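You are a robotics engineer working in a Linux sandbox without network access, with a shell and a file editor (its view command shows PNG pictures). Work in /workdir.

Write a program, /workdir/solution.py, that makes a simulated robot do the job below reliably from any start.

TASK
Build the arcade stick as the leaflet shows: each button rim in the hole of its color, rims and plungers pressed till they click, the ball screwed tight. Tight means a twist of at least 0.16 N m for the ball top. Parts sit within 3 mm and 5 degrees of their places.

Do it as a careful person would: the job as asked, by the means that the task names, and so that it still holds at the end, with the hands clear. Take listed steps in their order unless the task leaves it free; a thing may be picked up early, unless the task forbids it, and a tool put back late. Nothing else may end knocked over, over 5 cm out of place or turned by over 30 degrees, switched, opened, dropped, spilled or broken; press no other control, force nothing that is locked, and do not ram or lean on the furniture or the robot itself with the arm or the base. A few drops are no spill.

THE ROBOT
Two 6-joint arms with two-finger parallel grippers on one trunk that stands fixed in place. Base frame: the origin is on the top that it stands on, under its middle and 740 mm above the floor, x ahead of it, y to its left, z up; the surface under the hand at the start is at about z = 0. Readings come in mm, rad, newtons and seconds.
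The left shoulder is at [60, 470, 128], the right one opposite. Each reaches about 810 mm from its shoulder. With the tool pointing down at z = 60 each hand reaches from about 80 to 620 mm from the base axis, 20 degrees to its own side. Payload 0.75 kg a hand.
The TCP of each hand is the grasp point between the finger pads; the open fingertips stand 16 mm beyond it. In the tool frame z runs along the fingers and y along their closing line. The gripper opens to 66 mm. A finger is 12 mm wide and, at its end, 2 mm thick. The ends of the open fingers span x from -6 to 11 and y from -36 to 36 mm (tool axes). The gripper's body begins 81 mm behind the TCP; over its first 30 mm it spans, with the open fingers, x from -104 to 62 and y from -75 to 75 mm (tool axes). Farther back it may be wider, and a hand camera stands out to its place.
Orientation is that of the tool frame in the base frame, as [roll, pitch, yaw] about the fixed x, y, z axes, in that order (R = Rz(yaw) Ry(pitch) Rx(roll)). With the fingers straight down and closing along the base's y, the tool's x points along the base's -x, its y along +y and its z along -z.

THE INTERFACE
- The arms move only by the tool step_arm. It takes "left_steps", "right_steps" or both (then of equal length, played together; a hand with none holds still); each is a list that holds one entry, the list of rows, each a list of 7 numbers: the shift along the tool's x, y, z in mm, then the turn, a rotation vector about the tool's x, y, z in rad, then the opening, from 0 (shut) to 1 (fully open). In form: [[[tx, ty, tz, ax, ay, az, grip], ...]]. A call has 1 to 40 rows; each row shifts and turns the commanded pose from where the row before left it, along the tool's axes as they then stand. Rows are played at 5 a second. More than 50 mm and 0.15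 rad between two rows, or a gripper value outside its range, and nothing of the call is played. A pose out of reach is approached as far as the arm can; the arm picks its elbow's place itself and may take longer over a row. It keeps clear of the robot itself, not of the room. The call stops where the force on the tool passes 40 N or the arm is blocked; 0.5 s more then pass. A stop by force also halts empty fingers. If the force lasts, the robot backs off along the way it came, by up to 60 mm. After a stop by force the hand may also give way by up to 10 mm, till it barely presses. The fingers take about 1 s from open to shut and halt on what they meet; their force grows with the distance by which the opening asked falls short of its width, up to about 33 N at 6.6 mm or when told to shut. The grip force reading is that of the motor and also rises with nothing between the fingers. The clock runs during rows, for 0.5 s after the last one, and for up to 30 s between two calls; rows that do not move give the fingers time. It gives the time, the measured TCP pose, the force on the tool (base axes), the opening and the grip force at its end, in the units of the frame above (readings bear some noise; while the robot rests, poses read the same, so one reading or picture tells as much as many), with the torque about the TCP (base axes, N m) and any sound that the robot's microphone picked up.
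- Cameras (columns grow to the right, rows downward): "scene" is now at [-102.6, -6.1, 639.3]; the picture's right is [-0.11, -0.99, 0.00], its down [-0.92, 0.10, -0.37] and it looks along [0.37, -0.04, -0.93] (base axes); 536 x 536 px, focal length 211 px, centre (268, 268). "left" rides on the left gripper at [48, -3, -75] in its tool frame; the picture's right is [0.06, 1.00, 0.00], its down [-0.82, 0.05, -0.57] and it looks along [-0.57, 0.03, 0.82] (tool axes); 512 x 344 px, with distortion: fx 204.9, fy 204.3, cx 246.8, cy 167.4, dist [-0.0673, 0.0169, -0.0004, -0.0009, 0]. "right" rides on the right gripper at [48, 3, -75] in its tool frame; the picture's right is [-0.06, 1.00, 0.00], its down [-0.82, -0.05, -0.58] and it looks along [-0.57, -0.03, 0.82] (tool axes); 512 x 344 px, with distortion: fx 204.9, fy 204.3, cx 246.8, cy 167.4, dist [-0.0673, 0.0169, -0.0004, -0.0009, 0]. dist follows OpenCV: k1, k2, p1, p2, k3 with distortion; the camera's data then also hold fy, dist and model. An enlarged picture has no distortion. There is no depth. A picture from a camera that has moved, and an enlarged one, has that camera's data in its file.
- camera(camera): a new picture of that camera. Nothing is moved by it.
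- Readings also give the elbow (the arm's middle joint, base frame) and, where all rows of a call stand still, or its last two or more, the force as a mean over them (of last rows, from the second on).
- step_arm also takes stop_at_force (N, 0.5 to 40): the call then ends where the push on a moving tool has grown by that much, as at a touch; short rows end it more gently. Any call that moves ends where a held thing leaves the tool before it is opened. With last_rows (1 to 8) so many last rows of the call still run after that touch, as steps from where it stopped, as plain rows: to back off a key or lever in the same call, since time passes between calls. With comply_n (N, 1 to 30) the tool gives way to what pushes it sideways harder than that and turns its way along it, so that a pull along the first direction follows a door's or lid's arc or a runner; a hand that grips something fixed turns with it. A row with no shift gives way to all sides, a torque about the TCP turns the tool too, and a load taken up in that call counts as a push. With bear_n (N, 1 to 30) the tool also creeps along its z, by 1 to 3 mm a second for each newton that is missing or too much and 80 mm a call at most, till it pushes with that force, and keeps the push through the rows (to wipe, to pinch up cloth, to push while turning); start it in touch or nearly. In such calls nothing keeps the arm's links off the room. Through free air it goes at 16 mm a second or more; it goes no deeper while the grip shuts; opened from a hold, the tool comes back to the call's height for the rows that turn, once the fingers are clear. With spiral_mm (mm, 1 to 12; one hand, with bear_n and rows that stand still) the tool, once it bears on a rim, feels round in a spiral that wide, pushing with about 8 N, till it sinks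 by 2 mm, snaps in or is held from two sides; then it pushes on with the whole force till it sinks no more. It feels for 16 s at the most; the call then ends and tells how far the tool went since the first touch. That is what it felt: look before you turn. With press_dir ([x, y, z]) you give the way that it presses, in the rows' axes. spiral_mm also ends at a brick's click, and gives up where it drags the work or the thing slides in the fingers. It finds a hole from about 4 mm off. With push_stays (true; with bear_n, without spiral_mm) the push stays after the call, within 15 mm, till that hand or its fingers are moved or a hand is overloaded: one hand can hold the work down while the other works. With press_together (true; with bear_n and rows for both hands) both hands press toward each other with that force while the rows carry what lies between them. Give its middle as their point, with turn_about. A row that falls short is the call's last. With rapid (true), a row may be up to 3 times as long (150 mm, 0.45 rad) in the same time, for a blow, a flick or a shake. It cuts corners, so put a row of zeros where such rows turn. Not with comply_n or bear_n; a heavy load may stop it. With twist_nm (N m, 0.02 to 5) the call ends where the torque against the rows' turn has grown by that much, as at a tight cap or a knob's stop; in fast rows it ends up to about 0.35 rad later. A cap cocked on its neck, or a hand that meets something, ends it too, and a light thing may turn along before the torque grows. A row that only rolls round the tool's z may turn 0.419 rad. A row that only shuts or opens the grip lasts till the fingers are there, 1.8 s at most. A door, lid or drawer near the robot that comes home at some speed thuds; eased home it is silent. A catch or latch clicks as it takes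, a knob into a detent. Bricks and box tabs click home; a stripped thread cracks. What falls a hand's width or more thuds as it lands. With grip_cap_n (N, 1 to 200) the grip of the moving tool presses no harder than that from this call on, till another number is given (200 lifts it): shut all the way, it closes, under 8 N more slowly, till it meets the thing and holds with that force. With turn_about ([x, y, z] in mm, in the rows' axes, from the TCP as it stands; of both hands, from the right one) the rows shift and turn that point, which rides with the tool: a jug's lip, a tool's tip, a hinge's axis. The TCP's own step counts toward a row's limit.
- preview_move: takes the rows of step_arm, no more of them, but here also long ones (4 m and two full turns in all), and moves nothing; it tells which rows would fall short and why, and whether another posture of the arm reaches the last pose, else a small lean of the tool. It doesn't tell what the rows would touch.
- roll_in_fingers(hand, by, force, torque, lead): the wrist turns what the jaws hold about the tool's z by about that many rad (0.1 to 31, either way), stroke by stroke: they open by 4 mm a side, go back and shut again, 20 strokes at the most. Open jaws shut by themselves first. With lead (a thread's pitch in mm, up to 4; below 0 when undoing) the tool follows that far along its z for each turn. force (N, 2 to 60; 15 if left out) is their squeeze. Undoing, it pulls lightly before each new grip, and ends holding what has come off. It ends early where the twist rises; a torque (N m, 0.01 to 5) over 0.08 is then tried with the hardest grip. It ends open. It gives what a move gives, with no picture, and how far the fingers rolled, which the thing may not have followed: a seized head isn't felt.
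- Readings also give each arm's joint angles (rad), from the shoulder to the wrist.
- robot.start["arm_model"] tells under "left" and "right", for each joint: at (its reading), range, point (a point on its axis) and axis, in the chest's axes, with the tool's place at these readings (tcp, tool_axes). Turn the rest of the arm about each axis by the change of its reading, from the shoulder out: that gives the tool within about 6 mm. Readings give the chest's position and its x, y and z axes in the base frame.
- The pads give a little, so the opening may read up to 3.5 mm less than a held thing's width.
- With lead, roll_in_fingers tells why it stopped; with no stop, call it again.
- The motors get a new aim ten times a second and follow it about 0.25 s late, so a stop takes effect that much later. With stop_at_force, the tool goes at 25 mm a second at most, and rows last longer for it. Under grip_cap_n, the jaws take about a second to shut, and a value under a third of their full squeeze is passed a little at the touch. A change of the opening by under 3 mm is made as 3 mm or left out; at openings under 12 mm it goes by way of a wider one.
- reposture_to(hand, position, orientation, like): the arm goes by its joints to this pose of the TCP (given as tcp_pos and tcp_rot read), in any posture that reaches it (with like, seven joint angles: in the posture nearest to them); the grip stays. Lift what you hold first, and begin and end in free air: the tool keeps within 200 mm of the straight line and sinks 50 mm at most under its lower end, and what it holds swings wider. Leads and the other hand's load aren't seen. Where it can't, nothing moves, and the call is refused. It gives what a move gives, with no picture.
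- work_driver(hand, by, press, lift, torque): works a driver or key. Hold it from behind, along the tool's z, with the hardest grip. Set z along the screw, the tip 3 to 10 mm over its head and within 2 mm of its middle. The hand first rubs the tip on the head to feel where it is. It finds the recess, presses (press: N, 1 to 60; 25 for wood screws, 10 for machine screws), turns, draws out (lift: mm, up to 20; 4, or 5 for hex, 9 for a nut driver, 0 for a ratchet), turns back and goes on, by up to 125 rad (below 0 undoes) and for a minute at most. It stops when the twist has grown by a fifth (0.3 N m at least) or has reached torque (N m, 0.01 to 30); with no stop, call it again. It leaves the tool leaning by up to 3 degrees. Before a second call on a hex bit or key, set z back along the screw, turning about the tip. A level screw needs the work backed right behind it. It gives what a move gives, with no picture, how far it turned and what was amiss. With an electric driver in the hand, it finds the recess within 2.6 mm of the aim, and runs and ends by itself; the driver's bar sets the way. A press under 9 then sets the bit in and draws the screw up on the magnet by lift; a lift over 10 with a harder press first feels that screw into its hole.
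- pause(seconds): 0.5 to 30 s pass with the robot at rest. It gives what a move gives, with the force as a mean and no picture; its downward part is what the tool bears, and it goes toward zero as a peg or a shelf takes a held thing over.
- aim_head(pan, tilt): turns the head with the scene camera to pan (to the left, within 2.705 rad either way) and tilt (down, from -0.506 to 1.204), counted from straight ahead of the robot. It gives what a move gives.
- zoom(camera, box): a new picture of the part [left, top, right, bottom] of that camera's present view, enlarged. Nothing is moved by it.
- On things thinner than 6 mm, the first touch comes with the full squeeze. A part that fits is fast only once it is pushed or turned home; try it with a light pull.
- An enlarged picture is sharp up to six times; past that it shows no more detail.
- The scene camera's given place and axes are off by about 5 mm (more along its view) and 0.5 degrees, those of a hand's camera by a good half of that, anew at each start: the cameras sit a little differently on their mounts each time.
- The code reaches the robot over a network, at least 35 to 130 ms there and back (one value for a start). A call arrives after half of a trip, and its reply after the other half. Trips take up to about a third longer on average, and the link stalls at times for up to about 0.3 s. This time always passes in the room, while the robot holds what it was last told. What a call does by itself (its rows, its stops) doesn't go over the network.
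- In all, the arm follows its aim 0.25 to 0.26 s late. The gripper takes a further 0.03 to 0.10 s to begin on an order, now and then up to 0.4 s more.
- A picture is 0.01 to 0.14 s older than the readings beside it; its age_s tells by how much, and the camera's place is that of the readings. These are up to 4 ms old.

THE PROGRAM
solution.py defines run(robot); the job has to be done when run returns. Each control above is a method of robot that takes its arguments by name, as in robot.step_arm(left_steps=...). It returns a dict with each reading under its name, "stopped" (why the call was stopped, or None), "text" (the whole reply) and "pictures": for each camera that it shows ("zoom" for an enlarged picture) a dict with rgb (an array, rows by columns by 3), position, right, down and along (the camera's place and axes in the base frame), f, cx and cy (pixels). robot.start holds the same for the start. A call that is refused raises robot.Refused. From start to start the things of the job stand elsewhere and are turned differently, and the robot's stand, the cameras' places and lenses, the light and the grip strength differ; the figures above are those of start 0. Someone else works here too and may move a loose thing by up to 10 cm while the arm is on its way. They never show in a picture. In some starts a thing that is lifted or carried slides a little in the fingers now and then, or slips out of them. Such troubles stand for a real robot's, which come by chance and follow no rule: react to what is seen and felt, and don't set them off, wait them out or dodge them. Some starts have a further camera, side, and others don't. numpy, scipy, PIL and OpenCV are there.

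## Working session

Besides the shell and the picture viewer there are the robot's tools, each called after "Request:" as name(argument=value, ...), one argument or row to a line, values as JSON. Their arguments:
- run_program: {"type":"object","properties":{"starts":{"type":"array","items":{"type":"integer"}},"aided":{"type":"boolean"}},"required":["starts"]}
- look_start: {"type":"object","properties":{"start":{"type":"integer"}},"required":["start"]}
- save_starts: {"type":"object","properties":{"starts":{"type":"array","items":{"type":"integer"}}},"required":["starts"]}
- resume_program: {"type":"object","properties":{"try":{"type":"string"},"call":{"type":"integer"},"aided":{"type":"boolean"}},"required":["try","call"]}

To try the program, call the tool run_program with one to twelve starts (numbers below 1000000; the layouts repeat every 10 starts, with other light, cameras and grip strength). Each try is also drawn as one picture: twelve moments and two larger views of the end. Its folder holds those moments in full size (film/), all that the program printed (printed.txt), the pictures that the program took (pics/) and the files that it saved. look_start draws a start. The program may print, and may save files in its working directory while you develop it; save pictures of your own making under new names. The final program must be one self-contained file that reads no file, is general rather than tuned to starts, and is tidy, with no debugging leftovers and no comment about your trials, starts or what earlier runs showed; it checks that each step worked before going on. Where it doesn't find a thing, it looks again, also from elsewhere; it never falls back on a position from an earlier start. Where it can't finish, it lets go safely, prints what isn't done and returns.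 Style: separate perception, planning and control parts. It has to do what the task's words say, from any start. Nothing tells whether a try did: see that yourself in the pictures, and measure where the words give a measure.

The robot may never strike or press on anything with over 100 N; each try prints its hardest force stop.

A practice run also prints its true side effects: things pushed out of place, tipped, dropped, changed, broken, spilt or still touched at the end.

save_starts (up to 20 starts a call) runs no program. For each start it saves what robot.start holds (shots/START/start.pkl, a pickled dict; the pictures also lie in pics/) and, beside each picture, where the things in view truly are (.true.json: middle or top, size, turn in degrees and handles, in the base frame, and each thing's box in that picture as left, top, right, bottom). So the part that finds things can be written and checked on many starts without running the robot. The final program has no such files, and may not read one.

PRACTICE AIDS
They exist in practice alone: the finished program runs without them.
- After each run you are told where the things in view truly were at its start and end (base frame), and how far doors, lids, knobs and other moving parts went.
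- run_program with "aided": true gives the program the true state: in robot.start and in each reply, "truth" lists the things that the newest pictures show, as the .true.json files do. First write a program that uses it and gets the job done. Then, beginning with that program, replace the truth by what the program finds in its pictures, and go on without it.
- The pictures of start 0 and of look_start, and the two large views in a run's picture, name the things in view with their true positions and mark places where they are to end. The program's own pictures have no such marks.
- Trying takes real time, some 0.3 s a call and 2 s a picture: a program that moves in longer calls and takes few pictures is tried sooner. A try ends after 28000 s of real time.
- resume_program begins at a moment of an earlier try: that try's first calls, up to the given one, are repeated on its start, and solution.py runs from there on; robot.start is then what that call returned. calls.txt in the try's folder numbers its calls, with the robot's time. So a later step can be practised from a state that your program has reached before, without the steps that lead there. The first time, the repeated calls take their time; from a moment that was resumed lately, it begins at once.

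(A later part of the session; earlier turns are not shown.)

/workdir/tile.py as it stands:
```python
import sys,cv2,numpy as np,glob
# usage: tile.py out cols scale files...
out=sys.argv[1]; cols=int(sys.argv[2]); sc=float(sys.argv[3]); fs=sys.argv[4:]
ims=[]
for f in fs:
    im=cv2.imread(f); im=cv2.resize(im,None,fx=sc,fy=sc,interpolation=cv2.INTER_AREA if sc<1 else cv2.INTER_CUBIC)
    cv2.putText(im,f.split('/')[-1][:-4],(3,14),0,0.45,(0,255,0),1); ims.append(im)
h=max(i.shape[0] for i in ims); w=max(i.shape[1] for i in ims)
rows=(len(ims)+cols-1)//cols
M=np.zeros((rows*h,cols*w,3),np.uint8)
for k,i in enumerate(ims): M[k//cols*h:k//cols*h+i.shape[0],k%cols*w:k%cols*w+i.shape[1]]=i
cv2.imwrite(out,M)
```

Request:
run_program(
  starts=[0,1,3,6],
)

```text
start 0: the program ran to its end; ended at 184 s after 122 calls; force stops 0; side effects: none; picture: runs/014_start0/film.png
truly, at the start (base frame, mm): arcade stick case middle [208.0, -60.0, 47.0], turned -89.0 degrees; dust cover middle [370.0, -267.0, 15.0], turned -86.0 degrees; shaft sleeve middle [303.0, -456.0, 14.0], turned -64.0 degrees; red button rim middle [253.0, 264.0, 12.0], turned -81.0 degrees; yellow button rim middle [11.0, 285.0, 12.0], turned 122.0 degrees; green button rim middle [316.0, 261.0, 12.0], turned -148.0 degrees; blue button rim middle [327.0, 137.0, 12.0], turned -165.0 degrees; orange button rim middle [491.0, 220.0, 12.0], turned 63.0 degrees; purple button rim middle [70.0, 165.0, 12.0], turned -130.0 degrees; pink button rim middle [414.0, -49.0, 12.0], turned 152.0 degrees; teal button rim middle [401.0, 266.0, 12.0], turned 40.0 degrees; white plunger middle [55.0, -240.0, 11.0], turned -169.0 degrees; white plunger middle [402.0, -175.0, 11.0], turned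 -86.0 degrees; white plunger middle [6.0, -124.0, 11.0], turned -115.0 degrees; white plunger middle [257.0, -325.0, 11.0], turned 109.0 degrees; white plunger middle [433.0, -456.0, 11.0], turned 101.0 degrees
truly, at the end (base frame, mm): arcade stick case middle [208.0, -60.0, 47.0], turned -89.0 degrees; dust cover middle [370.0, -267.0, 15.0], turned -86.0 degrees; shaft sleeve middle [303.0, -456.0, 14.0], turned -64.0 degrees; red button rim middle [253.0, 264.0, 12.0], turned -81.0 degrees; yellow button rim middle [11.0, 285.0, 12.0], turned 122.0 degrees; green button rim middle [316.0, 261.0, 12.0], turned -148.0 degrees; blue button rim middle [327.0, 137.0, 12.0], turned -165.0 degrees; orange button rim middle [491.0, 220.0, 12.0], turned 63.0 degrees; purple button rim middle [70.0, 165.0, 12.0], turned -130.0 degrees; pink button rim middle [414.0, -49.0, 12.0], turned 152.0 degrees; teal button rim middle [401.0, 266.0, 12.0], turned 40.0 degrees; white plunger middle [55.0, -240.0, 11.0], turned -169.0 degrees; white plunger middle [402.0, -175.0, 11.0], turned -86.0 degrees; white plunger middle [6.0, -124.0, 11.0], turned -115.0 degrees; white plunger middle [257.0, -325.0, 11.0], turned 109.0 degrees; white plunger middle [92.0, -344.0, 11.0], turned 153.0 degrees

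start 1: the program ran to its end; ended at 230 s after 142 calls; force stops 0; side effects: none; picture: runs/014_start1/film.png
truly, at the start (base frame, mm): arcade stick case middle [266.0, 38.0, 47.0], turned -153.0 degrees; dust cover middle [382.0, -157.0, 15.0], turned -90.0 degrees; shaft sleeve middle [122.0, -137.0, 14.0], turned -7.0 degrees; red button rim middle [39.0, 306.0, 12.0], turned 122.0 degrees; yellow button rim middle [317.0, 407.0, 12.0], turned 5.0 degrees; green button rim middle [325.0, 347.0, 12.0], turned -160.0 degrees; blue button rim middle [205.0, 245.0, 12.0], turned 155.0 degrees; orange button rim middle [247.0, 339.0, 12.0], turned 71.0 degrees; purple button rim middle [128.0, 263.0, 12.0], turned -92.0 degrees; pink button rim middle [165.0, 361.0, 12.0], turned 72.0 degrees; teal button rim middle [285.0, 254.0, 12.0], turned 3.0 degrees; white plunger middle [445.0, -376.0, 11.0], turned 60.0 degrees; white plunger middle [584.0, -210.0, 11.0], turned 163.0 degrees; white plunger middle [289.0, -296.0, 11.0], turned 146.0 degrees; white plunger middle [263.0, -388.0, 11.0], turned 166.0 degrees; white plunger middle [467.0, -197.0, 11.0], turned -44.0 degrees
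truly, at the end (base frame, mm): arcade stick case middle [266.0, 38.0, 47.0], turned -153.0 degrees; dust cover middle [382.0, -157.0, 15.0], turned -90.0 degrees; shaft sleeve middle [122.0, -137.0, 14.0], turned -7.0 degrees; red button rim middle [39.0, 306.0, 12.0], turned 122.0 degrees; yellow button rim middle [317.0, 407.0, 12.0], turned 5.0 degrees; green button rim middle [325.0, 347.0, 12.0], turned -160.0 degrees; blue button rim middle [205.0, 245.0, 12.0], turned 155.0 degrees; orange button rim middle [247.0, 339.0, 12.0], turned 71.0 degrees; purple button rim middle [128.0, 263.0, 12.0], turned -92.0 degrees; pink button rim middle [165.0, 361.0, 12.0], turned 72.0 degrees; teal button rim middle [285.0, 254.0, 12.0], turned 3.0 degrees; white plunger middle [445.0, -376.0, 11.0], turned 60.0 degrees; white plunger middle [584.0, -210.0, 11.0], turned 163.0 degrees; white plunger middle [289.0, -296.0, 11.0], turned 146.0 degrees; white plunger middle [263.0, -388.0, 11.0], turned 166.0 degrees; white plunger middle [467.0, -197.0, 11.0], turned -44.0 degrees

start 3: the program ran to its end; ended at 189 s after 122 calls; force stops 0; side effects: none; picture: runs/014_start3/film.png
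truly, at the start (base frame, mm): arcade stick case middle [183.0, -55.0, 47.0], turned -83.0 degrees; dust cover middle [385.0, -288.0, 15.0], turned -93.0 degrees; shaft sleeve middle [419.0, -432.0, 7.0], turned 91.0 degrees; red button rim middle [332.0, 137.0, 12.0], turned 157.0 degrees; yellow button rim middle [269.0, 244.0, 12.0], turned -54.0 degrees; green button rim middle [194.0, 243.0, 12.0], turned 173.0 degrees; blue button rim middle [119.0, 190.0, 12.0], turned -152.0 degrees; orange button rim middle [296.0, 428.0, 12.0], turned 82.0 degrees; purple button rim middle [267.0, 325.0, 12.0], turned -32.0 degrees; pink button rim middle [419.0, 220.0, 12.0], turned 168.0 degrees; teal button rim middle [336.0, 59.0, 12.0], turned -83.0 degrees; white plunger middle [218.0, -336.0, 11.0], turned 119.0 degrees; white plunger middle [253.0, -285.0, 11.0], turned 75.0 degrees; white plunger middle [322.0, -258.0, 11.0], turned 79.0 degrees; white plunger middle [452.0, -392.0, 11.0], turned 30.0 degrees; white plunger middle [333.0, -78.0, 11.0], turned -93.0 degrees
truly, at the end (base frame, mm): arcade stick case middle [183.0, -55.0, 47.0], turned -83.0 degrees; dust cover middle [385.0, -288.0, 15.0], turned -93.0 degrees; shaft sleeve middle [419.0, -432.0, 7.0], turned 91.0 degrees; red button rim middle [332.0, 137.0, 12.0], turned 157.0 degrees; yellow button rim middle [269.0, 244.0, 12.0], turned -54.0 degrees; green button rim middle [194.0, 243.0, 12.0], turned 173.0 degrees; blue button rim middle [119.0, 190.0, 12.0], turned -152.0 degrees; orange button rim middle [296.0, 428.0, 12.0], turned 82.0 degrees; purple button rim middle [267.0, 325.0, 12.0], turned -32.0 degrees; pink button rim middle [419.0, 220.0, 12.0], turned 168.0 degrees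; teal button rim middle [336.0, 59.0, 12.0], turned -83.0 degrees; white plunger middle [218.0, -336.0, 11.0], turned 119.0 degrees; white plunger middle [253.0, -285.0, 11.0], turned 75.0 degrees; white plunger middle [322.0, -258.0, 11.0], turned 79.0 degrees; white plunger middle [452.0, -392.0, 11.0], turned 30.0 degrees; white plunger middle [333.0, -78.0, 11.0], turned -93.0 degrees

start 6: the program ran to its end; ended at 184 s after 127 calls; force stops 0; side effects: none; picture: runs/014_start6/film.png
truly, at the start (base frame, mm): arcade stick case middle [341.0, 9.0, 47.0], turned -1.0 degrees; dust cover middle [420.0, -244.0, 15.0], turned -98.0 degrees; shaft sleeve middle [299.0, -402.0, 14.0], turned -11.0 degrees; red button rim middle [461.0, 273.0, 12.0], turned -141.0 degrees; yellow button rim middle [251.0, 161.0, 12.0], turned 136.0 degrees; green button rim middle [427.0, 146.0, 12.0], turned 74.0 degrees; blue button rim middle [238.0, 299.0, 12.0], turned 63.0 degrees; orange button rim middle [477.0, 390.0, 12.0], turned -19.0 degrees; purple button rim middle [154.0, 237.0, 12.0], turned 87.0 degrees; pink button rim middle [302.0, 275.0, 12.0], turned -131.0 degrees; teal button rim middle [174.0, 326.0, 12.0], turned 125.0 degrees; white plunger middle [277.0, -172.0, 11.0], turned -54.0 degrees; white plunger middle [589.0, -363.0, 11.0], turned -162.0 degrees; white plunger middle [515.0, -366.0, 11.0], turned -126.0 degrees; ball top middle [405.0, -142.0, 16.0], turned -112.0 degrees; peg block middle [411.0, -311.0, 11.0], turned -98.0 degrees
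truly, at the end (base frame, mm): arcade stick case middle [341.0, 9.0, 47.0], turned -1.0 degrees; dust cover middle [420.0, -244.0, 15.0], turned -98.0 degrees; red button rim middle [461.0, 273.0, 12.0], turned -141.0 degrees; yellow button rim middle [251.0, 161.0, 12.0], turned 136.0 degrees; green button rim middle [427.0, 146.0, 12.0], turned 74.0 degrees; blue button rim middle [238.0, 299.0, 12.0], turned 63.0 degrees; orange button rim middle [477.0, 390.0, 12.0], turned -19.0 degrees; purple button rim middle [154.0, 237.0, 12.0], turned 87.0 degrees; pink button rim middle [302.0, 275.0, 12.0], turned -131.0 degrees; white plunger middle [277.0, -172.0, 11.0], turned -54.0 degrees; white plunger middle [589.0, -363.0, 11.0], turned -162.0 degrees; white plunger middle [220.0, -256.0, 11.0], turned -161.0 degrees; white plunger middle [515.0, -366.0, 11.0], turned -126.0 degrees; ball top middle [405.0, -142.0, 16.0], turned -112.0 degrees; peg block middle [411.0, -311.0, 11.0], turned -98.0 degrees; orange bottle hood middle [360.0, 600.0, 24.0], turned -90.0 degrees
```

```bash
cd /workdir && cut -c1-150 runs/014_start0/out.txt | tail -72; for s in 1 3 6; do echo == $s; grep -v -e move -e 'rim 0.[89]' -e 'rim 1.0' runs/014_start$s/out.txt | cut -c1-150; done; python3 tile.py a.png 2 1 runs/014_start*/map.png
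```

```text
 [2] t=4/3 move right [ 349.9 -470.   200. ] off [ 1.6  0.7 -8.7  0.   1.7  0.2]
 [4] t=12/9 move left [200.   -9.5 146.8] off [ 1.9  0.8 -2.1  0.6  0.2 -0.3]
 [7] t=15/14 move left [207.6 -35.6 157.3] off [ 0.9  2.6 -6.8  0.9  0.6  0.7]
 [10] t=18/17 move left [214.9 -38.1 227.3] off [-0.   1.3 -7.6  0.8  0.3  0.2]
 [13] t=20/20 move left [227.3 -16.8 146.8] off [ -0.3   0.6 -21.1   2.7   0.7   0.1]
 [16] t=29/28 move left [199.2 -61.  161.3] off [  1.9   0.8 -12.4   1.4   0.5   0.3]
 [19] t=32/32 move left [200.   10.3 213.5] off [ -1.2  -1.1 -19.5   2.6   0.6   0.1]
 [22] t=35/36 move left [200.   47.9 190.1] off [  0.3  -0.4 -15.7   2.3   0.8  -0.2]
  cal [0.1, 0.18, 0.09, 0.08, 0.07, 0.06, 0.08] [ 1.5 -0.4 -0.1 -4.3  0.3  2.3] [-5.7  1.3  6. ] [-7.8  2.9  0.2] [-0.09, 0.17]
 [25] t=40/41 move left [230.5 -46.4 155.5] off [ 1.1  1.6 -6.3  0.8  0.5  0.3]
  cal [0.11, 0.15, 0.09, 0.08, 0.08, 0.08, 0.09, 0.09] [ 1.8 -0.5 -0.  -4.3  0.3  2.6] [-5.8  1.3  6.4] [-9.5  2.   0.2] [-0.14, 0.22]
 [28] t=48/49 move left [340.4 472.  200. ] off [-6.3 -0.4 -3.2  0.1  1.  -0.1]
 [29] t=56/55 move right [224.9 -39.1 155.5] off [ 0.9 -1.8 -4.9 -0.5  0.2 -0.6]
 [32] t=59/60 move right [ 172.7 -111.2  146.8] off [ -1.1  -0.4 -10.6  -1.9   0.8  -0.2]
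 [35] t=66/66 move right [ 229.  -172.1  190.1] off [ 0.3 -0.  -8.3 -1.3  0.9  0.6]
 [38] t=69/71 move right [200.8 -67.  161.3] off [ 0.9 -2.3 -4.9 -0.5  0.4 -0. ]
 [41] t=73/74 move right [ 184.5 -121.7  143.6] off [ 0.2 -0.8 -9.6 -1.6  1.  -0. ]
 [44] t=77/80 move right [225.9 -49.1 227.3] off [-0.4  0.5 -6.2 -0.8  0.3  0.2]
 [47] t=81/85 move right [ 157.8 -106.2  143.6] off [  0.1  -0.6 -10.4  -1.8   0.4  -0.3]
  cal [0.12, 0.1, 0.14, 0.13, 0.13, 0.08, 0.16] [ 1.1  0.6 -0.1 -2.2 -0.6 -1.6] [-2.4 -0.4  0.2] [-5.2  0.2  0. ] [-0.27, -0.47]
 [50] t=89/93 move right [200.  -93.9 227.3] off [ 1.  -1.6 -2.7 -0.3  0.4 -0.2]
  cal [0.12, 0.1, 0.14, 0.14, 0.1, 0.13, 0.19, 0.11] [ 1.1  0.6 -0.  -2.2 -0.7 -1.6] [-2.6 -0.3  0.4] [-4.8  0.2  0.2] [-0.18, -0.49]
SAVED cal at call 52
 [53] t=94/99 move right [ 250.  -332.7  182.4] off [-0.5  0.1 -3.4 -0.4  0.6  0. ]
  [57] identify white -> white plunger 0.9 [  91.1 -344.9   15.3] [0. 0. 1.]
  [58] identify white -> white plunger 0.99 [ 252.2 -324.4   16.2] [0. 0. 1.]
  [59] identify white -> white plunger 0.82 [  53.3 -242.9   14.9] [0. 0. 1.]
  [60] identify red -> sleeve 0.86 [ 299.8 -455.3   14.3] [0. 0. 1.]
  [61] identify black -> black plunger 0.83 [ 163.4 -343.5    6. ] [-0.9 -0.5 -0. ]
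  [62] identify black -> dust cover 0.96 [ 365.3 -266.1   14.5] [0. 0. 1.]
 [63] t=100/111 move right [ 402.7 -400.   182.4] off [-2.1  0.3 -5.  -0.1  0.5 -0.4]
  [66] identify orange -> None 0.0 None None
  [67] identify white -> None 0.0 None None
  [68] identify white -> white plunger 0.4 [ 615.8 -250.4   13.1] [-1.  0. -0.]
  [69] identify white -> white plunger 0.93 [ 428.8 -453.2   16.1] [0. 0. 1.]
  [70] identify white -> white plunger 0.88 [ 396.2 -179.5   15.8] [0. 0. 1.]
  [71] identify red -> ball 0.98 [ 362.  -484.8   16.2] [0. 0. 1.]
  [72] identify black -> black plunger 0.84 [ 471.8 -404.5    5.3] [ 0.5 -0.9 -0. ]
 [73] t=104/123 move right [ 345.1 -469.8  200. ] off [ 1.8  2.2 -6.7  0.1  2.1 -0. ]
 [74] t=108/126 move left [390.  467.3 182.4] off [-3.   0.3 -3.8 -0.1  1.   0.5]
  [77] identify teal -> teal rim 0.89 [392.6 266.4  12.1] [0. 0. 1.]
  [78] identify green -> green rim 0.9 [307.  259.6  11.5] [0. 0. 1.]
  [79] identify orange -> orange rim 0.94 [483.1 221.   12.7] [0. 0. 1.]
  [80] identify red -> red rim 0.89 [243.9 261.5  11.2] [0. 0. 1.]
 [81] t=117/138 move left [180.  172.7 182.4] off [-0.7  1.8 -1.3  0.3 -0.1  0. ]
  [84] identify purple -> purple rim 0.89 [ 62.6 163.7  12. ] [0. 0. 1.]
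  [85] identify blue -> blue rim 0.82 [319.1 138.5  12.2] [0. 0. 1.]
 [86] t=121/144 move left [189.  169.  182.4] off [-1.9  2.5 -4.7  0.5  0.2  0.1]
  [89] identify yellow -> yellow rim 0.92 [  2.1 282.7  11.9] [0. 0. 1.]
  [90] identify white -> white plunger 0.43 [ 10.9 378.9   8.6] [0. 0. 1.]
 [91] t=127/152 move left [250.   67.3 182.4] off [-0.   1.2 -4.9  0.8  0.4  0.4]
 [94] t=136/160 move left [390.  412.7 182.4] off [-1.  -0.3  0.8  0.3  0.3  0.3]
 [97] t=139/164 move left [399.  409.  182.4] off [-2.3  0.4 -4.3  0.1  0.5  0.6]
  [100] identify white -> white plunger 0.38 [193.2 556.7   8.6] [0. 0. 1.]
 [101] t=143/169 move left [340.4 472.  200. ] off [ 1.2 -0.2 -6.9 -0.   1.6  0. ]
 [102] t=148/173 move right [ 171.  -231.   182.4] off [-0.7 -2.7 -2.7 -0.6  0.6 -0.3]
  [105] identify white -> white plunger 0.84 [   2.6 -128.2   14.3] [0. 0. 1.]
 [106] t=157/182 move right [ 250.  -252.7  182.4] off [ 0.6 -0.5 -6.1 -1.   1.1 -0.2]
 [109] t=162/187 move right [ 399.  -409.   182.4] off [ 0.   0.9  0.5 -0.   0.5  0. ]
 [112] t=170/194 move right [250.  -92.7 182.4] off [ 2.  -1.2  1.4 -0.2  0.2 -0.2]
  [115] identify pink -> pink rim 0.92 [407.5 -47.7  12.2] [0. 0. 1.]
 [116] t=173/198 move right [250.  -12.7 182.4] off [ 1.4 -2.3 -6.6 -0.4  0.3 -0.3]
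 [120] t=184/208 move right [307.3   0.  182.4] off [ 1.3 -0.9 -6.5 -0.8  0.7 -0.3]
SAVED survey at call 122
missing [] 19 [452. -40.   0.] 210.64308619499207
== 1
  cal [0.07, 0.09, 0.07, 0.07, 0.07, 0.07, 0.09] [ 0.9 -0.1  0.3  0.1  0.8 -2.1] [-1.6  1.3  1.3] [-15.1  -1.6   0.7] [0.05, -0.08]
  cal [0.06, 0.09, 0.09, 0.07, 0.1, 0.11, 0.12, 0.11] [ 1.  -0.   0.3  0.1  0.8 -2. ] [-1.6  1.4  1.3] [-16.   -1.8   0.8] [0.01, -0.09]
  cal [0.13, 0.25, 0.14, 0.07, 0.14, 0.09, 0.1] [ 1.3  0.1  0.2 -0.4  1.4 -3.4] [ 2.7  0.8 -2.6] [ 3.5 -1.5  0.4] [0.04, 0.01]
  cal [0.12, 0.25, 0.14, 0.07, 0.14, 0.09, 0.11, 0.06] [ 1.2  0.1  0.2 -0.4  1.4 -3.4] [ 2.7  0.8 -2.5] [ 3.5 -1.5  0.4] [0.04, 0.01]
SAVED cal at call 52
  [56] identify orange -> orange rim 0.26 [ 124.5 -131.4   16.1] [-0.  -1.   0.2]
  [57] identify white -> white plunger 0.87 [ 259.5 -380.6   15.1] [0. 0. 1.]
  [58] identify white -> white plunger 0.94 [ 283.6 -290.5   15. ] [0. 0. 1.]
  [59] identify white -> white plunger 0.93 [ 456.2 -190.2   14.5] [0. 0. 1.]
  [60] identify white -> None 0.0 None None
  [61] identify red -> sleeve 0.89 [ 114.2 -137.8   14.4] [0. 0. 1.]
  [62] identify black -> black plunger 0.85 [ 178.6 -144.3    8.3] [ 0. -1. -0.]
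  [63] identify black -> dust cover 0.98 [ 373.6 -152.6   14.7] [0. 0. 1.]
  [68] identify white -> white plunger 0.94 [ 439.3 -368.5   15. ] [0. 0. 1.]
  [69] identify white -> white plunger 0.93 [ 573.4 -203.1   14.3] [0. 0. 1.]
  [70] identify white -> white plunger 0.9 [ 252.8 -429.9   14.7] [0. 0. 1.]
  [71] identify white -> None 0.0 None None
  [72] identify black -> black plunger 0.85 [ 446.2 -323.3    5.8] [ 1.  -0.1 -0. ]
  [100] identify red -> ball 0.94 [ 117.1 -276.3   18.8] [0. 0. 1.]
SAVED survey at call 142
missing [] 19 [446.  56.   0.] 254.96759557724
== 3
  cal [0.08, 0.07, 0.09, 0.07, 0.13, 0.09, 0.09] [-2.   0.  -0.   3.1 -0.3  0.1] [-0.5  1.1  0.6] [6.2 4.3 0.4] [0.15, -0.05]
  cal [0.08, 0.08, 0.08, 0.08, 0.13, 0.08, 0.08, 0.08] [-1.9 -0.  -0.   3.1 -0.3  0.1] [-0.6  1.1  0.6] [5.7 4.1 0.4] [0.2, 0.01]
  cal [0.13, 0.12, 0.09, 0.1, 0.1, 0.09, 0.09] [-0.2  0.3 -0.3 -2.4 -0.6 -4.1] [-0.1 -1.5 -0.5] [-12.1   8.1  -0.2] [-0.03, 0.1]
  cal [0.25, 0.1, 0.11, 0.11, 0.1, 0.09, 0.08, 0.11] [-0.   0.3 -0.2 -2.4 -0.7 -3.9] [-0.1 -1.4 -0.2] [-11.    7.7   0. ] [-0.0, 0.01]
SAVED cal at call 52
  [56] identify orange -> red rim 0.54 [ 206.5 -469.7   12.7] [0.  1.  0.3]
  [57] identify white -> white plunger 0.94 [ 211.8 -332.    13.7] [0. 0. 1.]
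  [58] identify white -> white plunger 0.82 [ 117.6 -286.1   16.4] [0. 0. 1.]
  [59] identify white -> white plunger 0.97 [ 247.4 -282.2   17. ] [0. 0. 1.]
  [60] identify white -> white plunger 0.93 [ 316.1 -256.8   15.7] [0. 0. 1.]
  [61] identify red -> ball 0.97 [ 206.6 -469.4   14.2] [0. 0. 1.]
  [62] identify black -> black plunger 0.76 [ 309.6 -498.8    3.9] [-0.3 -0.9 -0. ]
  [63] identify black -> dust cover 0.95 [ 379.1 -286.9   13.8] [0. 0. 1.]
  [67] identify white -> white plunger 0.33 [ 661.8 -505.4   10.5] [-0. -1.  0.]
  [68] identify white -> white plunger 0.39 [ 602.2 -255.8   14.5] [ 0.4 -0.9 -0.1]
  [69] identify white -> white plunger 0.91 [ 443.7 -392.    15.3] [0. 0. 1.]
  [70] identify red -> sleeve 0.89 [ 412.1 -431.6    3.5] [ 1. -0.  0.]
  [78] identify yellow -> None 0.0 None None
  [90] identify teal -> teal rim 0.37 [217.7 537.3  15.6] [ 0.3 -0.9  0.2]
  [91] identify white -> white plunger 0.39 [208.6 553.6   9.9] [-0.9  0.4 -0. ]
  [92] identify black -> dust cover 0.7 [196.6 571.1  -7.9] [0. 0. 1.]
  [93] identify black -> None 0.0 None None
  [97] identify white -> white plunger 0.92 [329.5 -72.7  14.6] [0. 0. 1.]
  [98] identify black -> black plunger 0.56 [343.1  58.1   9.3] [0. 0. 1.]
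  [110] identify black -> black plunger 0.32 [ 53.9 -18.1  10.5] [0. 0. 1.]
  [111] identify black -> black plunger 0.84 [358.  -21.9   5.4] [-0.7  0.7 -0. ]
SAVED survey at call 122
missing [] 20 [440. -34.   0.] 219.25659704208374
== 6
  cal [0.13, 0.09, 0.08, 0.1, 0.14, 0.09, 0.23] [-1.4 -0.2 -0.   1.  -2.3  1.4] [ 0.4 -0.2 -1.2] [-0.   4.5  0.2] [0.06, 0.2]
  cal [0.1, 0.1, 0.09, 0.1, 0.14, 0.12, 0.24, 0.19] [-1.4 -0.3  0.   1.  -2.3  1.4] [ 0.4 -0.2 -1.1] [-0.   4.5  0.2] [0.12, 0.24]
  cal [0.1, 0.12, 0.23, 0.1, 0.12, 0.09, 0.12] [-1.7  0.  -0.2  1.5 -2.3  5. ] [ 3.5 -3.  -6.3] [-19.2   4.3   0.4] [0.15, 0.21]
  cal [0.13, 0.12, 0.19, 0.11, 0.13, 0.09, 0.12, 0.16] [-1.6 -0.  -0.2  1.5 -2.3  5.1] [ 3.4 -2.9 -6.3] [-18.3   3.6   0.4] [0.11, 0.21]
SAVED cal at call 52
  [57] identify white -> white plunger 0.46 [ 202.3 -321.4   13.1] [ 1.  0. -0.]
  [58] identify white -> white plunger 0.33 [ 383.1 -373.4   13.5] [0. 0. 1.]
  [59] identify white -> white plunger 0.93 [ 214.8 -251.6   15.4] [0. 0. 1.]
  [60] identify white -> white plunger 0.98 [ 272.2 -170.6   15.7] [0. 0. 1.]
  [61] identify white -> white plunger 0.86 [ 134.2 -113.8   16.3] [0. 0. 1.]
  [62] identify red -> sleeve 0.92 [ 290.  -401.6   12.6] [0. 0. 1.]
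  [63] identify red -> ball 0.94 [ 400.3 -143.9   18.7] [0. 0. 1.]
  [69] identify white -> white plunger 0.96 [ 576.9 -368.4   15.4] [0. 0. 1.]
  [70] identify white -> white plunger 0.98 [ 503.7 -369.    15.8] [0. 0. 1.]
  [71] identify black -> dust cover 0.96 [ 414.3 -246.2   14.8] [0. 0. 1.]
  [76] identify teal -> teal rim 0.37 [260.3 583.4  16.3] [-0.7 -0.7  0.3]
  [79] identify orange -> orange rim 0.28 [376.9 597.4  17.9] [ 0.6 -0.7  0.2]
  [83] identify black -> black plunger 0.37 [280.2 582.    7. ] [ 0.9  0.5 -0.1]
  [92] identify white -> white plunger 0.89 [143.7  64.5  16.1] [0. 0. 1.]
  [96] identify orange -> None 0.0 None None
  [101] identify black -> black plunger 0.89 [ 201.4 -329.8    7.6] [-1.  -0.1 -0. ]
  [107] identify black -> black plunger 0.82 [  53.3 -325.4    8.5] [-0.4  0.9  0. ]
  [115] identify green -> None 0.0 None None
SAVED survey at call 127
missing [] 19 [508. -38.   0.] 222.885071516037
```

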